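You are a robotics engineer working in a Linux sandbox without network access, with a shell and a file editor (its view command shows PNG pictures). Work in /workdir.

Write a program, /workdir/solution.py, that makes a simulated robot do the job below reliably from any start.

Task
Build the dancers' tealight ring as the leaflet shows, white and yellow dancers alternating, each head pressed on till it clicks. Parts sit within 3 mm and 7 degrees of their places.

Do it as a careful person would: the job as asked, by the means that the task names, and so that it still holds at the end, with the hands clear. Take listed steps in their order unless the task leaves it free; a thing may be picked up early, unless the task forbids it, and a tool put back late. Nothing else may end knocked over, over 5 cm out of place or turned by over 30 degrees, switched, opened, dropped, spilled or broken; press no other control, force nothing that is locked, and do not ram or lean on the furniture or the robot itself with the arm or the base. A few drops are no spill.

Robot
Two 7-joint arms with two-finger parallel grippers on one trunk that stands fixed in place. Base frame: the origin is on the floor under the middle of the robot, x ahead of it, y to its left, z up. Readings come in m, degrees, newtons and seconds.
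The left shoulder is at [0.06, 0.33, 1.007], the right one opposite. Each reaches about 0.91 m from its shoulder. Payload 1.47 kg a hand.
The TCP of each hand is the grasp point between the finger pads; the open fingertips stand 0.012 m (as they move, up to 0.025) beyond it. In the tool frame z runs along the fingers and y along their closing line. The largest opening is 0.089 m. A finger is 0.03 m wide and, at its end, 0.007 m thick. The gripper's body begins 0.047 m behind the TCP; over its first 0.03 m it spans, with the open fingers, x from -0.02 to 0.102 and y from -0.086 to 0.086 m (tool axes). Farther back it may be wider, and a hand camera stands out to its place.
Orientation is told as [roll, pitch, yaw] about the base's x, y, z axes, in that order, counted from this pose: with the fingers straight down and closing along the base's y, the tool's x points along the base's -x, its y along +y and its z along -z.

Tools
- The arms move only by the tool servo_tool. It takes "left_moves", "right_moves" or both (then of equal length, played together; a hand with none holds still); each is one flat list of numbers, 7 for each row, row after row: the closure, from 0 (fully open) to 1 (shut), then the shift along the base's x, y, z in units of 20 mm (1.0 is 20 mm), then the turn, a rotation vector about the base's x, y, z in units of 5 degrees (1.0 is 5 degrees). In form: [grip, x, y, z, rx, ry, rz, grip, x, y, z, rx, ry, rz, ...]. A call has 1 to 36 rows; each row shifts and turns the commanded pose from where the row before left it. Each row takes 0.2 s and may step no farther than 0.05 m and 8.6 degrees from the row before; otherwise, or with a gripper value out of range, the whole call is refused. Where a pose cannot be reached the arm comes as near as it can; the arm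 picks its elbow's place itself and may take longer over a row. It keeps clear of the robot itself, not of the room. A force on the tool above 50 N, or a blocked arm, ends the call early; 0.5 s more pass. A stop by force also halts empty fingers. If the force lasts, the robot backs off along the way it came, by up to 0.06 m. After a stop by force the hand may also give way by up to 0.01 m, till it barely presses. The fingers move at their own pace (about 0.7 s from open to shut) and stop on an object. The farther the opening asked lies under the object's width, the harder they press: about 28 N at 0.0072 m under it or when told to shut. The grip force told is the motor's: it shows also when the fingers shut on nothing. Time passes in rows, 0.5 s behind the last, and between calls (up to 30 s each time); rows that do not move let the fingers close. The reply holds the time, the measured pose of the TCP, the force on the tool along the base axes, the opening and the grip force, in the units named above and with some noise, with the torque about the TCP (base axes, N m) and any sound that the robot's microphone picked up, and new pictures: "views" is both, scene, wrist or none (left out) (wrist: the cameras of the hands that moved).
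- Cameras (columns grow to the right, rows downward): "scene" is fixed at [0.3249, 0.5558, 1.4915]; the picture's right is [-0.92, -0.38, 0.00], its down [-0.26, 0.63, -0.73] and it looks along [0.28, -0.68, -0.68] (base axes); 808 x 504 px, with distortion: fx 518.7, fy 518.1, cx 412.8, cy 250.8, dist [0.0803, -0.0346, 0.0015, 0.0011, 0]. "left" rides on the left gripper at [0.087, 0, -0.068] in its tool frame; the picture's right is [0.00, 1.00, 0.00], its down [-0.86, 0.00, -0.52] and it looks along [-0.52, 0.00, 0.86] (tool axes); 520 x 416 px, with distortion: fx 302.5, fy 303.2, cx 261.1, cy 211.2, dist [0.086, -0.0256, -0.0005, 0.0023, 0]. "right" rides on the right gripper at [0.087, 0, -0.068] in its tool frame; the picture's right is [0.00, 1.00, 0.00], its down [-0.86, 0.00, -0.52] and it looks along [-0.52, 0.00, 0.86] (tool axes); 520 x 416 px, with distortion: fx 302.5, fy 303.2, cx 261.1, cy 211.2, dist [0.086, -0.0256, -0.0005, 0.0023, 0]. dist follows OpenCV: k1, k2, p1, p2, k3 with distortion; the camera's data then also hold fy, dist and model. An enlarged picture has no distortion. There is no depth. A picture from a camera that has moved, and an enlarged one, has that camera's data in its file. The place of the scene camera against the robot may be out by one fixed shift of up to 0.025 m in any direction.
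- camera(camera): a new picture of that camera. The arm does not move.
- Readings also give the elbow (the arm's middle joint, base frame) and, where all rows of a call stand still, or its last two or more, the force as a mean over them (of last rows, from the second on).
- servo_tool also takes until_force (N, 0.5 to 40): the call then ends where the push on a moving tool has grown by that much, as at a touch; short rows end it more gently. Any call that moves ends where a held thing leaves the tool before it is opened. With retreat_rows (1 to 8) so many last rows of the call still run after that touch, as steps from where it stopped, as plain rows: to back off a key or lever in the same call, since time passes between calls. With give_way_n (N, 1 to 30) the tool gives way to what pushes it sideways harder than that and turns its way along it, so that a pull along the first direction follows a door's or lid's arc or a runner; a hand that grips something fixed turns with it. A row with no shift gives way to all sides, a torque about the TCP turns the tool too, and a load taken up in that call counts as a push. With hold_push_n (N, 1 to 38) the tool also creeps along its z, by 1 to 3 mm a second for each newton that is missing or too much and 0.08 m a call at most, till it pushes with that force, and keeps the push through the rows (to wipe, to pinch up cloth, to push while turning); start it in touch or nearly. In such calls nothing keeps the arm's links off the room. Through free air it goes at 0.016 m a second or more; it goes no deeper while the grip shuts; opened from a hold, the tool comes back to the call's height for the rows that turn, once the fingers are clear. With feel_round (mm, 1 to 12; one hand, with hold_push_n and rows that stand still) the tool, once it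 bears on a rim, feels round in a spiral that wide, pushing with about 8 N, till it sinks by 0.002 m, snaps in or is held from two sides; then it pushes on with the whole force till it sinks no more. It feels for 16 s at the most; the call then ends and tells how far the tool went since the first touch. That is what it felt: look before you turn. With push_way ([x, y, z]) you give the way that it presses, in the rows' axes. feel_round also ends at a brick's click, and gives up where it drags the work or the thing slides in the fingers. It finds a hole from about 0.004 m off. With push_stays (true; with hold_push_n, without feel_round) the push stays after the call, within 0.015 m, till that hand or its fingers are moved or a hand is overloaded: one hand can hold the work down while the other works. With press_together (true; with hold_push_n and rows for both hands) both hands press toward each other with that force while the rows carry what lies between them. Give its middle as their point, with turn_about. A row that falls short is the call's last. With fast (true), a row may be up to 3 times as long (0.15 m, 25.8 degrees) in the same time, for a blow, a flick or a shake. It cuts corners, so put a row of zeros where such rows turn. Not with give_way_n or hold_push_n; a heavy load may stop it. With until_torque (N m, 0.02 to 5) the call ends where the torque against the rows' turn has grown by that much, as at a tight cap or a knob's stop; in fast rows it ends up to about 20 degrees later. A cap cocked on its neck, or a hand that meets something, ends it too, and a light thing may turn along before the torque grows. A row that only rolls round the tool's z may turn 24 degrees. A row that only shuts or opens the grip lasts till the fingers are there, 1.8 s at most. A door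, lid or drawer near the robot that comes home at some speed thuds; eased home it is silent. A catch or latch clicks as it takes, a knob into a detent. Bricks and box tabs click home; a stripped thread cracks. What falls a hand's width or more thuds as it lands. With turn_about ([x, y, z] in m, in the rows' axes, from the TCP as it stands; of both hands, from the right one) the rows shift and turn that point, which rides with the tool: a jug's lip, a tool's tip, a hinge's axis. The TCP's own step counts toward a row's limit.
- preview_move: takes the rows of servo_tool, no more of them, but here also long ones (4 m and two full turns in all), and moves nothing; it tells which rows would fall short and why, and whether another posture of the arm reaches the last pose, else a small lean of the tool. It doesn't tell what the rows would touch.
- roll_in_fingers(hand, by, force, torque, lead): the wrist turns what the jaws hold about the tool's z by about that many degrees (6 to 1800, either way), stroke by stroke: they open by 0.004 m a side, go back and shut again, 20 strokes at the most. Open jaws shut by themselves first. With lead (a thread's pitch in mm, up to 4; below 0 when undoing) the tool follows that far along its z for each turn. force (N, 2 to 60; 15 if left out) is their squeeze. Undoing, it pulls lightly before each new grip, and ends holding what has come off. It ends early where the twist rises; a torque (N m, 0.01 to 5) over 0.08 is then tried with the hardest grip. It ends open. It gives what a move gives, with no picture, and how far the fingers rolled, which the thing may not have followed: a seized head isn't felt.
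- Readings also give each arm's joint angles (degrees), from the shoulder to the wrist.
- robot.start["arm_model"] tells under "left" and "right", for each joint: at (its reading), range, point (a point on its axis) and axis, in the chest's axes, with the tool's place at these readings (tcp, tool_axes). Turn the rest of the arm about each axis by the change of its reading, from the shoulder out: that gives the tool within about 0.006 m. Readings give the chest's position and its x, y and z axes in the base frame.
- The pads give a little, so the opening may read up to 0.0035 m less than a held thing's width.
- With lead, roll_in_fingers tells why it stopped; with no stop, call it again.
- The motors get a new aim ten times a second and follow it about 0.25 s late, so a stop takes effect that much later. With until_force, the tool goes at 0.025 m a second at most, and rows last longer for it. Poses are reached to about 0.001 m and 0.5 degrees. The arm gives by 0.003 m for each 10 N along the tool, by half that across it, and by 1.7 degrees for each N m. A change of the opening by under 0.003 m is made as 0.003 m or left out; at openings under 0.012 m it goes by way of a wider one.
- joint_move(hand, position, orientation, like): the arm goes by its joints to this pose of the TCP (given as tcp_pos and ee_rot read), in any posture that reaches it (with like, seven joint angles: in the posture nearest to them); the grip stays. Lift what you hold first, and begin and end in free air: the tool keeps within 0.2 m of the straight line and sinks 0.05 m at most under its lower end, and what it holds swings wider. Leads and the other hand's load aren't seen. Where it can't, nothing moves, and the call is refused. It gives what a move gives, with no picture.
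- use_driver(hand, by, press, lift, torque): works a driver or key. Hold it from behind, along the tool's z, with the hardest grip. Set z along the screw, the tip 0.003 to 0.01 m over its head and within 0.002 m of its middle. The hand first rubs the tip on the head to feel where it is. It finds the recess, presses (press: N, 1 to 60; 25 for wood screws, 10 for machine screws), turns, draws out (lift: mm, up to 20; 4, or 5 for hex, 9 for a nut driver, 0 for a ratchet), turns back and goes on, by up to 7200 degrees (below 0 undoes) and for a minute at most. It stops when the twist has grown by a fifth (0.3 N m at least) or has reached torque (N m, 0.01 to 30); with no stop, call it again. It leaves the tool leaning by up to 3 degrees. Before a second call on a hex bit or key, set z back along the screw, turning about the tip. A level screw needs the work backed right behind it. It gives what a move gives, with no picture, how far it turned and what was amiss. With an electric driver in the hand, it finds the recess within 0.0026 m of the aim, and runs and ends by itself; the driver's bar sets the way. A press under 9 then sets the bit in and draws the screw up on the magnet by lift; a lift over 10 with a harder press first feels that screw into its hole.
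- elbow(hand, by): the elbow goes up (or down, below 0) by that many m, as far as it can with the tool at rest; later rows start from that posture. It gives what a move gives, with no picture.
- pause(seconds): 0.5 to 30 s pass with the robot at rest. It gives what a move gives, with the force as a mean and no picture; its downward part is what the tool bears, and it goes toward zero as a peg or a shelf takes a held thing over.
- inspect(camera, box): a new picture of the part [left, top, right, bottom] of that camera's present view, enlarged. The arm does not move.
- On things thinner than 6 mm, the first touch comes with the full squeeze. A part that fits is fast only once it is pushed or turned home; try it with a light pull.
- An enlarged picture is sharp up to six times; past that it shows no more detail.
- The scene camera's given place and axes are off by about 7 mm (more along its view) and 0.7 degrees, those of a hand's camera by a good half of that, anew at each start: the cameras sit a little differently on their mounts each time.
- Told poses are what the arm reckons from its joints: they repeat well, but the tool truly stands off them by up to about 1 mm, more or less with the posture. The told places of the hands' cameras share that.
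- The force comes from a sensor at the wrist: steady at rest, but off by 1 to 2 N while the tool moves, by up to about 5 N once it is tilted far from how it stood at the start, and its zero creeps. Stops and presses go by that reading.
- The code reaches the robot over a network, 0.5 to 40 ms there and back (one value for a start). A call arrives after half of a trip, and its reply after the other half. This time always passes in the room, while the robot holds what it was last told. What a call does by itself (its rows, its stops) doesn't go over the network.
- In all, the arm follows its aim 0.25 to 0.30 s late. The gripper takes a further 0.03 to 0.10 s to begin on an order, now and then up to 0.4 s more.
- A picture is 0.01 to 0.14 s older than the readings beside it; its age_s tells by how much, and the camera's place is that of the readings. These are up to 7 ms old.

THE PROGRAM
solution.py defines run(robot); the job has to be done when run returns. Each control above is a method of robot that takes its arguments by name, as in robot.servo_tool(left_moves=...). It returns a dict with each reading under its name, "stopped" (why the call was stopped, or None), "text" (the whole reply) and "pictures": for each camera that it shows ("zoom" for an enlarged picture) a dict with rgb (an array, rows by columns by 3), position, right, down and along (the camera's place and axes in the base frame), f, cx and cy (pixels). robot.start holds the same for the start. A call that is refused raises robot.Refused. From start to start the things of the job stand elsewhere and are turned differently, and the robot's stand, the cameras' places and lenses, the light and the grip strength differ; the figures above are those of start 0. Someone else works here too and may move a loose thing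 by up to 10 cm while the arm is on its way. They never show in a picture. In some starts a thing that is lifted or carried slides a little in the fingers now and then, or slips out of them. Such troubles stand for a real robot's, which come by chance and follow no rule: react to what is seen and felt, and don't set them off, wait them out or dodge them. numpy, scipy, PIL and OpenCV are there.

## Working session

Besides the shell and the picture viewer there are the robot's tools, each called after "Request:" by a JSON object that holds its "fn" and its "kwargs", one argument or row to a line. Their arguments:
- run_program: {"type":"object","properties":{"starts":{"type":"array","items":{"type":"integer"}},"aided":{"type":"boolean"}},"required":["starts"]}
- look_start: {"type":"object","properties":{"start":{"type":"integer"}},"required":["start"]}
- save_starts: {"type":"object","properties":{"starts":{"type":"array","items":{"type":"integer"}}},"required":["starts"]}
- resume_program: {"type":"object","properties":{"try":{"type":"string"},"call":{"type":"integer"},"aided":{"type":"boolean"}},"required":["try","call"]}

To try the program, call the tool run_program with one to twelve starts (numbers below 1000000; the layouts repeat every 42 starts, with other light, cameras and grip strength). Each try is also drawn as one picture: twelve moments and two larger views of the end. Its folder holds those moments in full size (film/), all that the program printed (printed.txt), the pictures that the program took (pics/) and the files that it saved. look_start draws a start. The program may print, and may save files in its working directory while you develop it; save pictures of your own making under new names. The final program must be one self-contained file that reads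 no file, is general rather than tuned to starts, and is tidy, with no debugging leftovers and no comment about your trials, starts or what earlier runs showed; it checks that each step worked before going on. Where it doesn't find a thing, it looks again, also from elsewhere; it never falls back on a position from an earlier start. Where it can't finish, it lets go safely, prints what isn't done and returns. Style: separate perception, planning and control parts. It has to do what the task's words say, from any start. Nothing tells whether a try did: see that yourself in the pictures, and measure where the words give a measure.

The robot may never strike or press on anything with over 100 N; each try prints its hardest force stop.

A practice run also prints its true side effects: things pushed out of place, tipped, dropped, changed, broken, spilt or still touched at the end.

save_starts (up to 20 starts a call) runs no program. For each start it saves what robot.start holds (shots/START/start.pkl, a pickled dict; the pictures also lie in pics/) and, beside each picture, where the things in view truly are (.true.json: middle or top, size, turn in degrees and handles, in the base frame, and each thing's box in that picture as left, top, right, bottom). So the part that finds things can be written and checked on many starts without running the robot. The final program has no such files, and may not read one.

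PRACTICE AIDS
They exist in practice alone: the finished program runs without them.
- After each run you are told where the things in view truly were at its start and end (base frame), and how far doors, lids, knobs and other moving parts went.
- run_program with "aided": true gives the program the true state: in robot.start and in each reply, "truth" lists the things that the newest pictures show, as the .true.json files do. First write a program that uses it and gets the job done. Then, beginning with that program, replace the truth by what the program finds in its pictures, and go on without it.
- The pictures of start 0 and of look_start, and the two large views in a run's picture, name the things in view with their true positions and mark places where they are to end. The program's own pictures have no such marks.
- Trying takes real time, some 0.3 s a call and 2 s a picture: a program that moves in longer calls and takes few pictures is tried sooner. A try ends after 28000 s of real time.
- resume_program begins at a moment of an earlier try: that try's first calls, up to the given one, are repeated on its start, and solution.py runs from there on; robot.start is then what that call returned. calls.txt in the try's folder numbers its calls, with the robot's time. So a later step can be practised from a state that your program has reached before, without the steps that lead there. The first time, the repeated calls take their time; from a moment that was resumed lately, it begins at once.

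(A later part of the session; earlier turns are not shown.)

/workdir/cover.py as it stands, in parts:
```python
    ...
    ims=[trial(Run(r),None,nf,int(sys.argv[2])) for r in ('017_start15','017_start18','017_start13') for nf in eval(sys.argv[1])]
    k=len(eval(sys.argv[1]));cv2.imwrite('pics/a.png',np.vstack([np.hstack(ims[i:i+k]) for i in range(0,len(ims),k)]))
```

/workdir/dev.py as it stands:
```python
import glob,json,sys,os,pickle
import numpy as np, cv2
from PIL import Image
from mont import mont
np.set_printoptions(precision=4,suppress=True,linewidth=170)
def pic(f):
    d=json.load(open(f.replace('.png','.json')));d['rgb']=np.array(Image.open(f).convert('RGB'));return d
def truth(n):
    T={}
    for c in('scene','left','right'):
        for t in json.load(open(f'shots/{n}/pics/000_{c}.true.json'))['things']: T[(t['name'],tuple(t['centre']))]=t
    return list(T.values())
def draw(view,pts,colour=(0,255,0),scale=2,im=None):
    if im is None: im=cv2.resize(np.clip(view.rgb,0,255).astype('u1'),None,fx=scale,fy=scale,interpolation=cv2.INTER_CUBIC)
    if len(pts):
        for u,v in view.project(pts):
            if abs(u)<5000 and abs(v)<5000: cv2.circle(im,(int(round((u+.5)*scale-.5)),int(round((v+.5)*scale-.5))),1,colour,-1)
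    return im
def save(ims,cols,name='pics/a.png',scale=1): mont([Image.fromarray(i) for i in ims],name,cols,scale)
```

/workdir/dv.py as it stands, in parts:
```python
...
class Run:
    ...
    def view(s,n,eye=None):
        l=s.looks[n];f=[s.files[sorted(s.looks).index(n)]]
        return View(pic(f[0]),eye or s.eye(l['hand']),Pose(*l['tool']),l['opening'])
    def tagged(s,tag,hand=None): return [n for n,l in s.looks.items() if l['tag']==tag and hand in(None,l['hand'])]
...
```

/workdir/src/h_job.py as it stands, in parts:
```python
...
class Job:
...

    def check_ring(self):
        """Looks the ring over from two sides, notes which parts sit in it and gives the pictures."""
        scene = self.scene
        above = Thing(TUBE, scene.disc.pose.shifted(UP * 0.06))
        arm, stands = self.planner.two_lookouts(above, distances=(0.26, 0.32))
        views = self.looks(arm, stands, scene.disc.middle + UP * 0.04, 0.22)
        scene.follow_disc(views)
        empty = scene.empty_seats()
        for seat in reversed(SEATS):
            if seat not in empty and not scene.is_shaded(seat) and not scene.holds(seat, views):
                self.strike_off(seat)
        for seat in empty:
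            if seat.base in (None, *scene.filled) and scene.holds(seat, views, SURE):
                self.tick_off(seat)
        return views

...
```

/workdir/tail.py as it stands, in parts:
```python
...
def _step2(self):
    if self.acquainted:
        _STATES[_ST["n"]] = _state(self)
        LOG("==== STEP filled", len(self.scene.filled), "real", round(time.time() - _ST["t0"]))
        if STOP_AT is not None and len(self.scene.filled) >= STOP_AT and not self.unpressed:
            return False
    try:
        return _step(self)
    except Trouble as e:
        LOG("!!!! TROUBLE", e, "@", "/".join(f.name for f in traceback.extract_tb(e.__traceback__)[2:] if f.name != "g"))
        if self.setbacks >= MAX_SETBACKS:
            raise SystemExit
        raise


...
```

Request:
{"fn": "run_program", "kwargs": {
  "starts": [84,85,86,87,88,89,90,91,92,93,94,100],
  "aided": true
}}

```text
start 84: the program ran to its end; ended at 1280 s after 572 calls; force stops 0; side effects: none; picture: runs/023_start84/film.png
truly, at the start (base frame, m): slotted disc middle [0.687, -0.029, 0.749], turned -83.0 degrees; dancer middle [0.555, 0.28, 0.791], turned -86.0 degrees; dancer middle [0.624, 0.285, 0.791], turned -86.0 degrees; dancer middle [0.694, 0.29, 0.791], turned -86.0 degrees; dancer middle [0.7, 0.2, 0.791], turned -86.0 degrees; dancer middle [0.631, 0.195, 0.791], turned -86.0 degrees; dancer middle [0.561, 0.19, 0.791], turned -86.0 degrees; brass holder middle [0.582, -0.452, 0.752], turned 9.0 degrees; battery tealight middle [0.844, -0.287, 0.763], turned -162.0 degrees; clear tube shade middle [0.672, -0.438, 0.777], turned 91.0 degrees; bead head middle [0.502, -0.212, 0.749], turned 164.0 degrees; bead head middle [0.555, -0.097, 0.749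], turned 107.0 degrees; bead head middle [0.509, -0.144, 0.749], turned 168.0 degrees; bead head middle [0.857, -0.383, 0.749], turned -52.0 degrees; bead head middle [0.633, -0.272, 0.757], turned -87.0 degrees; bead head middle [0.498, -0.29, 0.749], turned 33.0 degrees
truly, at the end (base frame, m): slotted disc middle [0.598, 0.008, 0.749], turned -83.0 degrees; dancer middle [0.659, 0.015, 0.791], turned -84.0 degrees; dancer middle [0.624, 0.285, 0.791], turned -86.0 degrees; dancer middle [0.696, 0.077, 0.744], turned 34.0 degrees; dancer middle [0.569, 0.429, 0.783], turned 0.0 degrees; dancer middle [0.561, 0.057, 0.791], turned 37.0 degrees; dancer middle [0.56, 0.19, 0.791], turned -86.0 degrees; brass holder middle [0.598, 0.008, 0.76], turned 58.0 degrees; battery tealight middle [0.598, 0.008, 0.775], turned -72.0 degrees; clear tube shade middle [0.599, 0.008, 0.795], turned 131.0 degrees; bead head middle [0.502, -0.212, 0.749], turned 164.0 degrees; bead head middle [0.555, -0.097, 0.749], turned 107.0 degrees; bead head middle [0.509, -0.144, 0.749], turned 168.0 degrees; bead head middle [0.857, -0.383, 0.749], turned -52.0 degrees; bead head middle [0.633, -0.272, 0.757], turned -87.0 degrees; bead head middle [0.498, -0.29, 0.749], turned 33.0 degrees
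Not done: 1 x white dancer still to be fitted.
Not done: 3 x yellow dancer still to be fitted.
Not done: 6 x head still to be fitted.
filled 5 calls 572 clock 1279.7 real 3940

start 85: the program ran to its end; ended at 1050 s after 513 calls; force stops 0; side effects: none; picture: runs/023_start85/film.png
truly, at the start (base frame, m): slotted disc middle [0.492, 0.018, 0.749], turned -73.0 degrees; dancer middle [0.405, 0.316, 0.791], turned -81.0 degrees; dancer middle [0.474, 0.327, 0.791], turned -81.0 degrees; dancer middle [0.543, 0.338, 0.791], turned -81.0 degrees; dancer middle [0.558, 0.249, 0.791], turned -81.0 degrees; dancer middle [0.489, 0.238, 0.791], turned -81.0 degrees; dancer middle [0.42, 0.227, 0.791], turned -81.0 degrees; brass holder middle [0.345, 0.04, 0.752], turned 33.0 degrees; battery tealight middle [0.527, -0.3, 0.77], turned -89.0 degrees; clear tube shade middle [0.572, -0.238, 0.785], turned -89.0 degrees; bead head middle [0.349, -0.193, 0.749], turned -91.0 degrees; bead head middle [0.699, -0.319, 0.749], turned -121.0 degrees; bead head middle [0.658, -0.378, 0.749], turned -146.0 degrees; bead head middle [0.341, -0.267, 0.749], turned 2.0 degrees; bead head middle [0.472, -0.238, 0.757], turned -89.0 degrees; bead head middle [0.506, -0.387, 0.749], turned -143.0 degrees
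truly, at the end (base frame, m): slotted disc middle [0.492, 0.018, 0.749], turned -73.0 degrees; dancer middle [0.55, 0.036, 0.791], turned -73.0 degrees; dancer middle [0.474, 0.327, 0.791], turned -81.0 degrees; dancer middle [0.492, 0.02, 0.823], turned 3.0 degrees; dancer middle [0.558, 0.249, 0.791], turned -81.0 degrees; dancer middle [0.448, 0.059, 0.791], turned 48.0 degrees; dancer middle [0.42, 0.227, 0.791], turned -81.0 degrees; brass holder middle [0.492, 0.018, 0.76], turned -35.0 degrees; battery tealight middle [0.493, 0.018, 0.775], turned -89.0 degrees; clear tube shade middle [0.493, 0.018, 0.795], turned -68.0 degrees; bead head middle [0.349, -0.193, 0.749], turned -91.0 degrees; bead head middle [0.341, -0.267, 0.749], turned 2.0 degrees; bead head middle [0.472, -0.238, 0.757], turned -89.0 degrees; bead head middle [0.506, -0.387, 0.749], turned -143.0 degrees; board of lamp parts middle [0.502, -0.238, 0.744], turned -89.0 degrees
Not done: 1 x white dancer still to be fitted.
Not done: 3 x yellow dancer still to be fitted.
Not done: 6 x head still to be fitted.
filled 5 calls 513 clock 1050.3 real 3659

start 86: the program ran to its end; ended at 1397 s after 761 calls; force stops 0; side effects: none; picture: runs/023_start86/film.png
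truly, at the start (base frame, m): slotted disc middle [0.542, 0.091, 0.749], turned -97.0 degrees; dancer middle [0.466, 0.387, 0.791], turned -97.0 degrees; dancer middle [0.536, 0.378, 0.791], turned -97.0 degrees; dancer middle [0.605, 0.369, 0.791], turned -97.0 degrees; dancer middle [0.594, 0.28, 0.791], turned -97.0 degrees; dancer middle [0.524, 0.289, 0.791], turned -97.0 degrees; dancer middle [0.455, 0.298, 0.791], turned -97.0 degrees; brass holder middle [0.485, -0.328, 0.752], turned -151.0 degrees; battery tealight middle [0.404, 0.012, 0.763], turned -62.0 degrees; clear tube shade middle [0.632, -0.371, 0.777], turned 91.0 degrees; bead head middle [0.384, -0.129, 0.749], turned -63.0 degrees; bead head middle [0.378, -0.252, 0.749], turned 12.0 degrees; bead head middle [0.722, -0.177, 0.749], turned 46.0 degrees; bead head middle [0.56, -0.263, 0.757], turned 23.0 degrees; bead head middle [0.52, -0.18, 0.757], turned -90.0 degrees; bead head middle [0.427, -0.116, 0.749], turned -91.0 degrees
truly, at the end (base frame, m): slotted disc middle [0.544, 0.092, 0.749], turned -97.0 degrees; dancer middle [0.484, 0.099, 0.791], turned 83.0 degrees; dancer middle [0.508, 0.043, 0.791], turned 143.0 degrees; dancer middle [0.568, 0.036, 0.791], turned -157.0 degrees; dancer middle [0.488, 0.33, 0.759], turned 81.0 degrees; dancer middle [0.581, 0.14, 0.791], turned 143.0 degrees; dancer middle [0.521, 0.149, 0.791], turned -157.0 degrees; brass holder middle [0.545, 0.092, 0.76], turned -114.0 degrees; battery tealight middle [0.545, 0.092, 0.775], turned -37.0 degrees; clear tube shade middle [0.545, 0.092, 0.795], turned 133.0 degrees; bead head middle [0.384, -0.129, 0.749], turned -63.0 degrees; bead head middle [0.378, -0.252, 0.749], turned 12.0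 degrees; bead head middle [0.722, -0.177, 0.749], turned 46.0 degrees; bead head middle [0.56, -0.263, 0.757], turned 24.0 degrees; bead head middle [0.52, -0.18, 0.757], turned -90.0 degrees; bead head middle [0.427, -0.116, 0.749], turned -91.0 degrees
Not done: 1 x yellow dancer still to be fitted.
Not done: 6 x head still to be fitted.
filled 8 calls 761 clock 1397.4 real 3168

start 87: the program ran to its end; ended at 1428 s after 895 calls; force stops 0; side effects: none; picture: runs/023_start87/film.png
truly, at the start (base frame, m): slotted disc middle [0.618, 0.009, 0.749], turned -83.0 degrees; dancer middle [0.509, 0.33, 0.791], turned -93.0 degrees; dancer middle [0.579, 0.327, 0.791], turned -93.0 degrees; dancer middle [0.649, 0.324, 0.791], turned -93.0 degrees; dancer middle [0.644, 0.234, 0.791], turned -93.0 degrees; dancer middle [0.574, 0.237, 0.791], turned -93.0 degrees; dancer middle [0.505, 0.24, 0.791], turned -93.0 degrees; brass holder middle [0.452, -0.231, 0.752], turned -137.0 degrees; battery tealight middle [0.666, -0.384, 0.763], turned 118.0 degrees; clear tube shade middle [0.682, -0.224, 0.785], turned -94.0 degrees; bead head middle [0.849, -0.256, 0.749], turned 121.0 degrees; bead head middle [0.44, -0.344, 0.749], turned 58.0 degrees; bead head middle [0.461, -0.301, 0.749], turned -132.0 degrees; bead head middle [0.457, -0.141, 0.749], turned -32.0 degrees; bead head middle [0.583, -0.218, 0.757], turned -94.0 degrees; bead head middle [0.642, -0.314, 0.757], turned -23.0 degrees
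truly, at the end (base frame, m): slotted disc middle [0.6, 0.013, 0.749], turned -83.0 degrees; dancer middle [0.661, 0.02, 0.791], turned 97.0 degrees; dancer middle [0.539, 0.006, 0.791], turned -83.0 degrees; dancer middle [0.576, -0.043, 0.791], turned 157.0 degrees; dancer middle [0.636, -0.036, 0.791], turned 36.0 degrees; dancer middle [0.564, 0.062, 0.791], turned 37.0 degrees; dancer middle [0.624, 0.069, 0.791], turned -23.0 degrees; brass holder middle [0.6, 0.013, 0.76], turned -130.0 degrees; battery tealight middle [0.6, 0.013, 0.775], turned -162.0 degrees; clear tube shade middle [0.601, 0.014, 0.795], turned -56.0 degrees; bead head middle [0.576, -0.043, 0.834], turned 84.0 degrees; bead head middle [0.661, 0.02, 0.834], turned 36.0 degrees; bead head middle [0.564, 0.062, 0.834], turned -99.0 degrees; bead head middle [0.624, 0.069, 0.834], turned -13.0 degrees; bead head middle [0.539, 0.006, 0.834], turned -90.0 degrees; bead head middle [0.636, -0.036, 0.834], turned 10.0 degrees
The ring is built.
filled 15 calls 895 clock 1428.2 real 2532

start 88: the program ran to its end; ended at 1114 s after 471 calls; force stops 0; side effects: none; picture: runs/023_start88/film.png
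truly, at the start (base frame, m): slotted disc middle [0.594, 0.033, 0.749], turned -84.0 degrees; dancer middle [0.516, 0.342, 0.791], turned -99.0 degrees; dancer middle [0.586, 0.331, 0.791], turned -99.0 degrees; dancer middle [0.655, 0.32, 0.791], turned -99.0 degrees; dancer middle [0.64, 0.231, 0.791], turned -99.0 degrees; dancer middle [0.571, 0.242, 0.791], turned -99.0 degrees; dancer middle [0.502, 0.253, 0.791], turned -99.0 degrees; brass holder middle [0.792, -0.245, 0.752], turned 90.0 degrees; battery tealight middle [0.457, -0.402, 0.763], turned 89.0 degrees; clear tube shade middle [0.761, -0.342, 0.777], turned -52.0 degrees; bead head middle [0.458, -0.062, 0.749], turned -83.0 degrees; bead head middle [0.659, -0.423, 0.749], turned 33.0 degrees; bead head middle [0.461, -0.244, 0.749], turned -155.0 degrees; bead head middle [0.44, 0.054, 0.749], turned -165.0 degrees; bead head middle [0.572, -0.241, 0.757], turned -89.0 degrees; bead head middle [0.68, -0.368, 0.749], turned -63.0 degrees
truly, at the end (base frame, m): slotted disc middle [0.594, 0.033, 0.749], turned -84.0 degrees; dancer middle [0.682, 0.079, 0.753], turned -161.0 degrees; dancer middle [0.586, 0.331, 0.791], turned -99.0 degrees; dancer middle [0.655, 0.32, 0.791], turned -99.0 degrees; dancer middle [0.64, 0.231, 0.791], turned -99.0 degrees; dancer middle [0.571, 0.242, 0.791], turned -99.0 degrees; dancer middle [0.502, 0.253, 0.791], turned -99.0 degrees; brass holder middle [0.594, 0.033, 0.76], turned 95.0 degrees; battery tealight middle [0.595, 0.034, 0.775], turned 146.0 degrees; clear tube shade middle [0.595, 0.034, 0.795], turned -20.0 degrees; bead head middle [0.458, -0.062, 0.749], turned -83.0 degrees; bead head middle [0.659, -0.423, 0.749], turned 33.0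 degrees; bead head middle [0.461, -0.244, 0.749], turned -155.0 degrees; bead head middle [0.44, 0.054, 0.749], turned -165.0 degrees; bead head middle [0.572, -0.241, 0.757], turned -89.0 degrees; bead head middle [0.68, -0.368, 0.749], turned -63.0 degrees
Not done: 3 x white dancer still to be fitted.
Not done: 3 x yellow dancer still to be fitted.
Not done: 6 x head still to be fitted.
filled 3 calls 471 clock 1114.3 real 3929

start 89: the program ran to its end; ended at 1035 s after 486 calls; force stops 0; side effects: none; picture: runs/023_start89/film.png
truly, at the start (base frame, m): slotted disc middle [0.489, 0.049, 0.749], turned -102.0 degrees; dancer middle [0.439, 0.342, 0.791], turned -103.0 degrees; dancer middle [0.507, 0.327, 0.791], turned -103.0 degrees; dancer middle [0.575, 0.312, 0.791], turned -103.0 degrees; dancer middle [0.555, 0.224, 0.791], turned -103.0 degrees; dancer middle [0.487, 0.239, 0.791], turned -103.0 degrees; dancer middle [0.419, 0.255, 0.791], turned -103.0 degrees; brass holder middle [0.352, -0.164, 0.752], turned 40.0 degrees; battery tealight middle [0.342, -0.307, 0.763], turned -59.0 degrees; clear tube shade middle [0.427, -0.399, 0.777], turned -67.0 degrees; bead head middle [0.353, 0.038, 0.749], turned 41.0 degrees; bead head middle [0.362, -0.225, 0.749], turned 168.0 degrees; bead head middle [0.63, -0.139, 0.749], turned 4.0 degrees; bead head middle [0.701, -0.212, 0.749], turned 85.0 degrees; bead head middle [0.47, -0.23, 0.757], turned -90.0 degrees; bead head middle [0.593, -0.416, 0.749], turned 153.0 degrees
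truly, at the end (base frame, m): slotted disc middle [0.489, 0.049, 0.749], turned -102.0 degrees; dancer middle [0.495, 0.111, 0.78], turned 93.0 degrees; dancer middle [0.507, 0.327, 0.791], turned -103.0 degrees; dancer middle [0.43, 0.062, 0.791], turned 78.0 degrees; dancer middle [0.555, 0.224, 0.791], turned -103.0 degrees; dancer middle [0.53, 0.094, 0.791], turned 137.0 degrees; dancer middle [0.419, 0.255, 0.791], turned -103.0 degrees; brass holder middle [0.489, 0.049, 0.76], turned 32.0 degrees; battery tealight middle [0.49, 0.05, 0.775], turned -12.0 degrees; clear tube shade middle [0.489, 0.05, 0.795], turned -13.0 degrees; bead head middle [0.353, 0.038, 0.749], turned 41.0 degrees; bead head middle [0.362, -0.225, 0.749], turned 168.0 degrees; bead head middle [0.63, -0.139, 0.749], turned 4.0 degrees; bead head middle [0.701, -0.212, 0.749], turned 85.0 degrees; bead head middle [0.47, -0.23, 0.757], turned -90.0 degrees; bead head middle [0.593, -0.416, 0.749], turned 153.0 degrees
Not done: 1 x white dancer still to be fitted.
Not done: 3 x yellow dancer still to be fitted.
Not done: 6 x head still to be fitted.
filled 5 calls 486 clock 1035.1 real 3942

start 90: the program ran to its end; ended at 882 s after 395 calls; force stops 0; side effects: none; picture: runs/023_start90/film.png
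truly, at the start (base frame, m): slotted disc middle [0.521, -0.044, 0.749], turned -85.0 degrees; dancer middle [0.407, 0.279, 0.791], turned -88.0 degrees; dancer middle [0.477, 0.281, 0.791], turned -88.0 degrees; dancer middle [0.547, 0.284, 0.791], turned -88.0 degrees; dancer middle [0.55, 0.194, 0.791], turned -88.0 degrees; dancer middle [0.48, 0.191, 0.791], turned -88.0 degrees; dancer middle [0.41, 0.189, 0.791], turned -88.0 degrees; brass holder middle [0.524, -0.202, 0.76], turned -78.0 degrees; battery tealight middle [0.45, -0.395, 0.767], turned -28.0 degrees; clear tube shade middle [0.58, -0.253, 0.785], turned -78.0 degrees; bead head middle [0.405, -0.239, 0.757], turned 62.0 degrees; bead head middle [0.359, -0.15, 0.749], turned 76.0 degrees; bead head middle [0.356, -0.346, 0.749], turned 68.0 degrees; bead head middle [0.345, -0.021, 0.749], turned 105.0 degrees; bead head middle [0.482, -0.274, 0.757], turned -78.0 degrees; bead head middle [0.631, -0.388, 0.749], turned 3.0 degrees
truly, at the end (base frame, m): slotted disc middle [0.521, -0.044, 0.749], turned -85.0 degrees; dancer middle [0.407, 0.279, 0.791], turned -88.0 degrees; dancer middle [0.477, 0.281, 0.791], turned -88.0 degrees; dancer middle [0.547, 0.284, 0.791], turned -88.0 degrees; dancer middle [0.55, 0.194, 0.791], turned -88.0 degrees; dancer middle [0.48, 0.191, 0.791], turned -88.0 degrees; dancer middle [0.41, 0.189, 0.791], turned -88.0 degrees; brass holder middle [0.521, -0.044, 0.76], turned -28.0 degrees; battery tealight middle [0.521, -0.044, 0.775], turned 83.0 degrees; clear tube shade middle [0.452, -0.158, 0.766], turned -86.0 degrees; bead head middle [0.405, -0.239, 0.757], turned 62.0 degrees; bead head middle [0.359, -0.15, 0.749], turned 76.0 degrees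; bead head middle [0.356, -0.346, 0.749], turned 68.0 degrees; bead head middle [0.345, -0.021, 0.749], turned 105.0 degrees; bead head middle [0.482, -0.274, 0.757], turned -78.0 degrees; bead head middle [0.631, -0.388, 0.749], turned 3.0 degrees
Not done: 1 x tube still to be fitted.
Not done: 3 x white dancer still to be fitted.
Not done: 3 x yellow dancer still to be fitted.
Not done: 6 x head still to be fitted.
filled 2 calls 395 clock 882.1 real 2032

start 91: the program ran to its end; ended at 1632 s after 1031 calls; force stops 0; side effects: none; picture: runs/023_start91/film.png
truly, at the start (base frame, m): slotted disc middle [0.553, 0.14, 0.749], turned -97.0 degrees; dancer middle [0.473, 0.421, 0.791], turned -85.0 degrees; dancer middle [0.543, 0.428, 0.791], turned -85.0 degrees; dancer middle [0.613, 0.434, 0.791], turned -85.0 degrees; dancer middle [0.621, 0.345, 0.791], turned -85.0 degrees; dancer middle [0.552, 0.338, 0.791], turned -85.0 degrees; dancer middle [0.482, 0.331, 0.791], turned -85.0 degrees; brass holder middle [0.749, -0.158, 0.752], turned 77.0 degrees; battery tealight middle [0.399, -0.159, 0.763], turned 84.0 degrees; clear tube shade middle [0.425, -0.323, 0.777], turned 110.0 degrees; bead head middle [0.394, -0.084, 0.749], turned 172.0 degrees; bead head middle [0.408, 0.177, 0.749], turned 54.0 degrees; bead head middle [0.686, -0.308, 0.749], turned 76.0 degrees; bead head middle [0.577, -0.327, 0.749], turned 68.0 degrees; bead head middle [0.52, -0.13, 0.757], turned -90.0 degrees; bead head middle [0.609, -0.215, 0.757], turned 5.0 degrees
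truly, at the end (base frame, m): slotted disc middle [0.553, 0.14, 0.749], turned -97.0 degrees; dancer middle [0.59, 0.189, 0.791], turned 143.0 degrees; dancer middle [0.517, 0.092, 0.791], turned -37.0 degrees; dancer middle [0.493, 0.148, 0.791], turned 83.0 degrees; dancer middle [0.614, 0.133, 0.791], turned -97.0 degrees; dancer middle [0.578, 0.084, 0.791], turned 23.0 degrees; dancer middle [0.529, 0.197, 0.791], turned 24.0 degrees; brass holder middle [0.554, 0.141, 0.76], turned 103.0 degrees; battery tealight middle [0.554, 0.142, 0.775], turned 115.0 degrees; clear tube shade middle [0.554, 0.14, 0.795], turned 143.0 degrees; bead head middle [0.493, 0.148, 0.834], turned -160.0 degrees; bead head middle [0.59, 0.189, 0.834], turned 161.0 degrees; bead head middle [0.578, 0.084, 0.834], turned 81.0 degrees; bead head middle [0.556, 0.127, 0.791], turned -41.0 degrees; bead head middle [0.529, 0.197, 0.834], turned -39.0 degrees; bead head middle [0.517, 0.092, 0.834], turned 28.0 degrees
Not done: 1 x head still to be fitted.
filled 14 calls 1031 clock 1632.2 real 3060

start 92: the program ran to its end; ended at 1189 s after 583 calls; force stops 0; side effects: ring head4 on the floor; picture: runs/023_start92/film.png
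truly, at the start (base frame, m): slotted disc middle [0.537, 0.111, 0.749], turned -101.0 degrees; dancer middle [0.455, 0.434, 0.791], turned -86.0 degrees; dancer middle [0.525, 0.439, 0.791], turned -86.0 degrees; dancer middle [0.595, 0.444, 0.791], turned -86.0 degrees; dancer middle [0.602, 0.355, 0.791], turned -86.0 degrees; dancer middle [0.532, 0.349, 0.791], turned -86.0 degrees; dancer middle [0.462, 0.344, 0.791], turned -86.0 degrees; brass holder middle [0.385, 0.068, 0.752], turned -78.0 degrees; battery tealight middle [0.396, -0.03, 0.763], turned 28.0 degrees; clear tube shade middle [0.632, -0.126, 0.785], turned -91.0 degrees; bead head middle [0.401, 0.19, 0.749], turned 121.0 degrees; bead head middle [0.483, -0.248, 0.749], turned 11.0 degrees; bead head middle [0.37, -0.099, 0.749], turned -147.0 degrees; bead head middle [0.736, -0.197, 0.749], turned 135.0 degrees; bead head middle [0.532, -0.124, 0.757], turned -91.0 degrees; bead head middle [0.41, -0.21, 0.749], turned -64.0 degrees
truly, at the end (base frame, m): slotted disc middle [0.535, 0.109, 0.749], turned -101.0 degrees; dancer middle [0.455, 0.434, 0.791], turned -86.0 degrees; dancer middle [0.525, 0.439, 0.791], turned -86.0 degrees; dancer middle [0.595, 0.444, 0.791], turned -86.0 degrees; dancer middle [0.602, 0.355, 0.791], turned -86.0 degrees; dancer middle [0.532, 0.349, 0.791], turned -86.0 degrees; dancer middle [0.462, 0.344, 0.791], turned -86.0 degrees; brass holder middle [0.535, 0.109, 0.76], turned -89.0 degrees; battery tealight middle [0.535, 0.109, 0.775], turned 22.0 degrees; clear tube shade middle [0.604, -0.197, 0.774], turned 136.0 degrees; bead head middle [0.401, 0.19, 0.749], turned 121.0 degrees; bead head middle [0.483, -0.248, 0.749], turned 11.0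 degrees; bead head middle [0.37, -0.099, 0.749], turned -147.0 degrees; bead head middle [0.736, -0.197, 0.749], turned 135.0 degrees; bead head middle [0.41, -0.21, 0.749], turned -64.0 degrees; board of lamp parts middle [0.562, -0.124, 0.744], turned -91.0 degrees
Not done: 1 x holder still to be fitted.
Not done: 1 x tealight still to be fitted.
Not done: 1 x tube still to be fitted.
Not done: 3 x white dancer still to be fitted.
Not done: 3 x yellow dancer still to be fitted.
Not done: 6 x head still to be fitted.
filled 0 calls 583 clock 1188.6 real 2920

start 93: the program ran to its end; ended at 1273 s after 701 calls; force stops 0; side effects: none; picture: runs/023_start93/film.png
truly, at the start (base frame, m): slotted disc middle [0.685, 0.076, 0.749], turned -71.0 degrees; dancer middle [0.565, 0.409, 0.791], turned -102.0 degrees; dancer middle [0.634, 0.394, 0.791], turned -102.0 degrees; dancer middle [0.702, 0.38, 0.791], turned -102.0 degrees; dancer middle [0.683, 0.292, 0.791], turned -102.0 degrees; dancer middle [0.615, 0.306, 0.791], turned -102.0 degrees; dancer middle [0.546, 0.321, 0.791], turned -102.0 degrees; brass holder middle [0.487, -0.219, 0.752], turned 133.0 degrees; battery tealight middle [0.571, -0.328, 0.763], turned 55.0 degrees; clear tube shade middle [0.685, -0.34, 0.777], turned -94.0 degrees; bead head middle [0.712, -0.263, 0.757], turned -174.0 degrees; bead head middle [0.483, -0.032, 0.749], turned 110.0 degrees; bead head middle [0.494, -0.131, 0.749], turned 22.0 degrees; bead head middle [0.822, -0.219, 0.749], turned -33.0 degrees; bead head middle [0.62, -0.18, 0.757], turned -90.0 degrees; bead head middle [0.496, 0.06, 0.749], turned 65.0 degrees
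truly, at the end (base frame, m): slotted disc middle [0.597, 0.021, 0.749], turned -72.0 degrees; dancer middle [0.584, -0.039, 0.791], turned 168.0 degrees; dancer middle [0.539, 0.002, 0.791], turned 108.0 degrees; dancer middle [0.552, 0.062, 0.791], turned -132.0 degrees; dancer middle [0.683, 0.465, 0.762], turned -161.0 degrees; dancer middle [0.655, 0.04, 0.791], turned 108.0 degrees; dancer middle [0.61, 0.081, 0.791], turned 168.0 degrees; brass holder middle [0.597, 0.021, 0.76], turned 152.0 degrees; battery tealight middle [0.597, 0.022, 0.775], turned 87.0 degrees; clear tube shade middle [0.598, 0.021, 0.795], turned -52.0 degrees; bead head middle [0.712, -0.263, 0.757], turned -174.0 degrees; bead head middle [0.483, -0.032, 0.749], turned 110.0 degrees; bead head middle [0.494, -0.131, 0.749], turned 22.0 degrees; bead head middle [0.822, -0.219, 0.749], turned -33.0 degrees; bead head middle [0.62, -0.18, 0.757], turned -90.0 degrees; bead head middle [0.496, 0.06, 0.749], turned 65.0 degrees
Not done: 1 x yellow dancer still to be fitted.
Not done: 6 x head still to be fitted.
filled 8 calls 701 clock 1273.5 real 2660

start 94: the program ran to its end; ended at 1408 s after 761 calls; force stops 0; side effects: none; picture: runs/023_start94/film.png
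truly, at the start (base frame, m): slotted disc middle [0.649, 0.031, 0.749], turned -70.0 degrees; dancer middle [0.558, 0.313, 0.791], turned -83.0 degrees; dancer middle [0.628, 0.322, 0.791], turned -83.0 degrees; dancer middle [0.697, 0.331, 0.791], turned -83.0 degrees; dancer middle [0.709, 0.242, 0.791], turned -83.0 degrees; dancer middle [0.639, 0.233, 0.791], turned -83.0 degrees; dancer middle [0.57, 0.224, 0.791], turned -83.0 degrees; brass holder middle [0.876, -0.327, 0.752], turned -66.0 degrees; battery tealight middle [0.908, -0.23, 0.763], turned 135.0 degrees; clear tube shade middle [0.586, -0.397, 0.777], turned -165.0 degrees; bead head middle [0.478, -0.052, 0.749], turned -89.0 degrees; bead head middle [0.469, 0.066, 0.749], turned -175.0 degrees; bead head middle [0.715, -0.422, 0.749], turned -32.0 degrees; bead head middle [0.501, -0.153, 0.749], turned -159.0 degrees; bead head middle [0.62, -0.23, 0.757], turned -90.0 degrees; bead head middle [0.509, -0.216, 0.749], turned 114.0 degrees
truly, at the end (base frame, m): slotted disc middle [0.599, 0.016, 0.749], turned -70.0 degrees; dancer middle [0.589, -0.045, 0.791], turned 171.0 degrees; dancer middle [0.675, 0.084, 0.762], turned -16.0 degrees; dancer middle [0.552, 0.054, 0.791], turned 51.0 degrees; dancer middle [0.541, -0.006, 0.791], turned -70.0 degrees; dancer middle [0.656, 0.037, 0.791], turned -69.0 degrees; dancer middle [0.609, 0.076, 0.791], turned -9.0 degrees; brass holder middle [0.599, 0.016, 0.76], turned 2.0 degrees; battery tealight middle [0.6, 0.016, 0.775], turned 81.0 degrees; clear tube shade middle [0.599, 0.016, 0.795], turned -127.0 degrees; bead head middle [0.478, -0.052, 0.749], turned -89.0 degrees; bead head middle [0.469, 0.066, 0.749], turned -175.0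 degrees; bead head middle [0.715, -0.422, 0.749], turned -32.0 degrees; bead head middle [0.501, -0.153, 0.749], turned -159.0 degrees; bead head middle [0.62, -0.23, 0.757], turned -90.0 degrees; bead head middle [0.509, -0.216, 0.749], turned 114.0 degrees
Not done: 1 x yellow dancer still to be fitted.
Not done: 6 x head still to be fitted.
filled 8 calls 761 clock 1407.8 real 2910

start 100: the program ran to its end; ended at 1417 s after 674 calls; force stops 0; side effects: none; picture: runs/023_start100/film.png
truly, at the start (base frame, m): slotted disc middle [0.717, 0.1, 0.749], turned -55.0 degrees; dancer middle [0.623, 0.381, 0.791], turned -86.0 degrees; dancer middle [0.693, 0.385, 0.791], turned -86.0 degrees; dancer middle [0.763, 0.39, 0.791], turned -86.0 degrees; dancer middle [0.768, 0.3, 0.791], turned -86.0 degrees; dancer middle [0.699, 0.295, 0.791], turned -86.0 degrees; dancer middle [0.629, 0.291, 0.791], turned -86.0 degrees; brass holder middle [0.558, -0.19, 0.752], turned 162.0 degrees; battery tealight middle [0.894, -0.233, 0.763], turned 116.0 degrees; clear tube shade middle [0.779, -0.174, 0.785], turned -92.0 degrees; bead head middle [0.634, -0.261, 0.757], turned -90.0 degrees; bead head middle [0.835, -0.348, 0.749], turned -8.0 degrees; bead head middle [0.544, 0.03, 0.749], turned 45.0 degrees; bead head middle [0.555, 0.226, 0.749], turned 57.0 degrees; bead head middle [0.679, -0.171, 0.757], turned -92.0 degrees; bead head middle [0.768, -0.287, 0.749], turned 167.0 degrees
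truly, at the end (base frame, m): slotted disc middle [0.596, 0.024, 0.749], turned -57.0 degrees; dancer middle [0.711, 0.106, 0.762], turned 153.0 degrees; dancer middle [0.692, 0.385, 0.791], turned -86.0 degrees; dancer middle [0.611, 0.175, 0.762], turned 161.0 degrees; dancer middle [0.768, 0.3, 0.791], turned -86.0 degrees; dancer middle [0.647, 0.058, 0.791], turned -57.0 degrees; dancer middle [0.628, 0.291, 0.791], turned -86.0 degrees; brass holder middle [0.596, 0.024, 0.76], turned -179.0 degrees; battery tealight middle [0.597, 0.025, 0.775], turned -60.0 degrees; clear tube shade middle [0.596, 0.024, 0.795], turned -148.0 degrees; bead head middle [0.634, -0.261, 0.757], turned -90.0 degrees; bead head middle [0.835, -0.348, 0.749], turned -8.0 degrees; bead head middle [0.621, -0.352, 0.749], turned 12.0 degrees; bead head middle [0.555, 0.226, 0.749], turned 57.0 degrees; bead head middle [0.679, -0.171, 0.757], turned -92.0 degrees; bead head middle [0.768, -0.287, 0.749], turned 167.0 degrees
Not done: 2 x white dancer still to be fitted.
Not done: 3 x yellow dancer still to be fitted.
Not done: 6 x head still to be fitted.
filled 4 calls 674 clock 1417.4 real 3881
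```

```bash
cd /workdir; for s in 84 85 86 88 89 90 91 92 93 94 100; do echo "== $s"; grep "DEV DROP\|!!!!" runs/023_start$s/log.txt | grep -v "DEV dropped" | sed 's/^\[ *\([0-9]*\) *[0-9.]*\]/\1/; s/!!!! TROUBLE//; s/@.*\///' | awk '{n=$1;$1="";if($0==p){c++}else{if(p!="")print f,p,(c>1?"x" c:"");p=$0;c=1;f=n}}END{print f,p,(c>1?"x" c:"")}' | cut -c1-100; done
```

```text
== 84
154  DEV DROP tube at 0.25 [ 0.6858 -0.3211 0.9088] 
276  DEV DROP white dancer at 0.42 [0.6703 0.1391 0.9153] 
306  no hand can take the white dancer unblock x7
518  the fingers did not close on the white dancer pick 
== 85
63  DEV DROP holder at 0.38 [0.3985 0.027 0.8881] 
286  DEV DROP white dancer at 0.91 [0.4963 0.0009 0.9162] 
312  no loose white dancer is in sight choose x9
== 86
118  DEV DROP tube at 0.57 [ 0.6315 -0.1064 0.9107] 
187  DEV DROP white dancer at 0.89 [0.5719 0.1712 0.9174] 
392  DEV DROP yellow dancer at 0.54 [0.5355 0.366 0.9145] 
499  no hand can take the yellow dancer unblock x10
== 88
114  DEV DROP tealight at 0.08 [ 0.4893 -0.3759 0.8927] 
208  DEV DROP white dancer at 0.86 [0.6553 0.0891 0.9225] 
238  no hand can take the white dancer unblock x9
== 89
64  DEV DROP holder at 0.49 [ 0.4291 -0.0617 0.9058] 
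209  DEV DROP white dancer at 0.7 [0.4544 0.1485 0.9167] 
260  no loose white dancer is in sight choose x10
== 90
114  DEV DROP tube at 0.49 [ 0.5594 -0.1545 0.9098] 
146  no hand can take the tube unblock x9
== 91
89  DEV DROP tealight at 0.62 [0.5314 0.031 0.9179] 
183  DEV DROP white dancer at 0.07 [0.4856 0.4105 0.9164] 
360  DEV DROP yellow dancer at 0.22 [0.5629 0.3478 0.9167] 
604  DEV DROP head at 0.92 [0.5479 0.1538 0.885 ] 
714  no loose head is in sight choose x10
== 92
116  DEV DROP tube at 0.21 [ 0.6165 -0.0786 0.9095] 
150  no hand can take the tealight unblock 
179  no loose holder is in sight choose 
232  the holder does not sit in its place check_seat 
292  no hand can take the tealight unblock 
321  no loose tealight is in sight choose 
350  no hand can take the tealight unblock 
375  no loose tube is in sight choose 
412  no loose holder is in sight choose 
513  the holder does not sit in its place check_seat 
546  no hand can take the holder unblock 
581  the holder is not where it was confirmed 
== 93
130  DEV DROP tube at 0.62 [ 0.6594 -0.1123 0.9095] 
204  DEV DROP white dancer at 0.51 [0.6511 0.2368 0.9238] 
399  DEV DROP yellow dancer at 0.22 [0.6328 0.4492 0.9145] 
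475  no loose yellow dancer is in sight choose x10
== 94
102  DEV DROP holder at 0.64 [0.5783 0.0599 0.8884] 
293  DEV DROP white dancer at 0.42 [0.6297 0.2106 0.9261] 
459  DEV DROP yellow dancer at 0.93 [0.6183 0.0971 0.9152] 
535  no loose yellow dancer is in sight choose x10
== 100
123  the tealight is not where it was confirmed 
214  DEV DROP tube at 0.53 [ 0.6937 -0.0479 0.9122] 
309  the tube slipped out of the fingers call 
381  DEV DROP white dancer at 0.78 [0.6655 0.1291 0.9171] 
448  the white dancer slipped out of the fingers call 
473  no loose white dancer is in sight choose x9
```

```bash
cd /workdir && cat > endv.py <<'EOF'
from dv import *
ims=[]
for s in sys.argv[2:]:
    R=Run(sys.argv[1]+'_start'+s);ns=R.tagged('check_ring')
    ex=[n for n in R.tagged('examine')]
    for n in (ns[-1],):
        im=cv2.resize(R.view(n).rgb.astype(np.uint8)[...,::-1],(400,320));cv2.putText(im,f'{s}:{n}',(5,20),0,.7,(0,0,255),2);ims.append(im)
while len(ims)%4: ims.append(ims[0]*0)
cv2.imwrite('pics/a.png',np.vstack([np.hstack(ims[i:i+4]) for i in range(0,len(ims),4)]))
EOF
python endv.py 023 84 85 86 88 89 90 91 92 93 94 100
```

```text
(no output)
```

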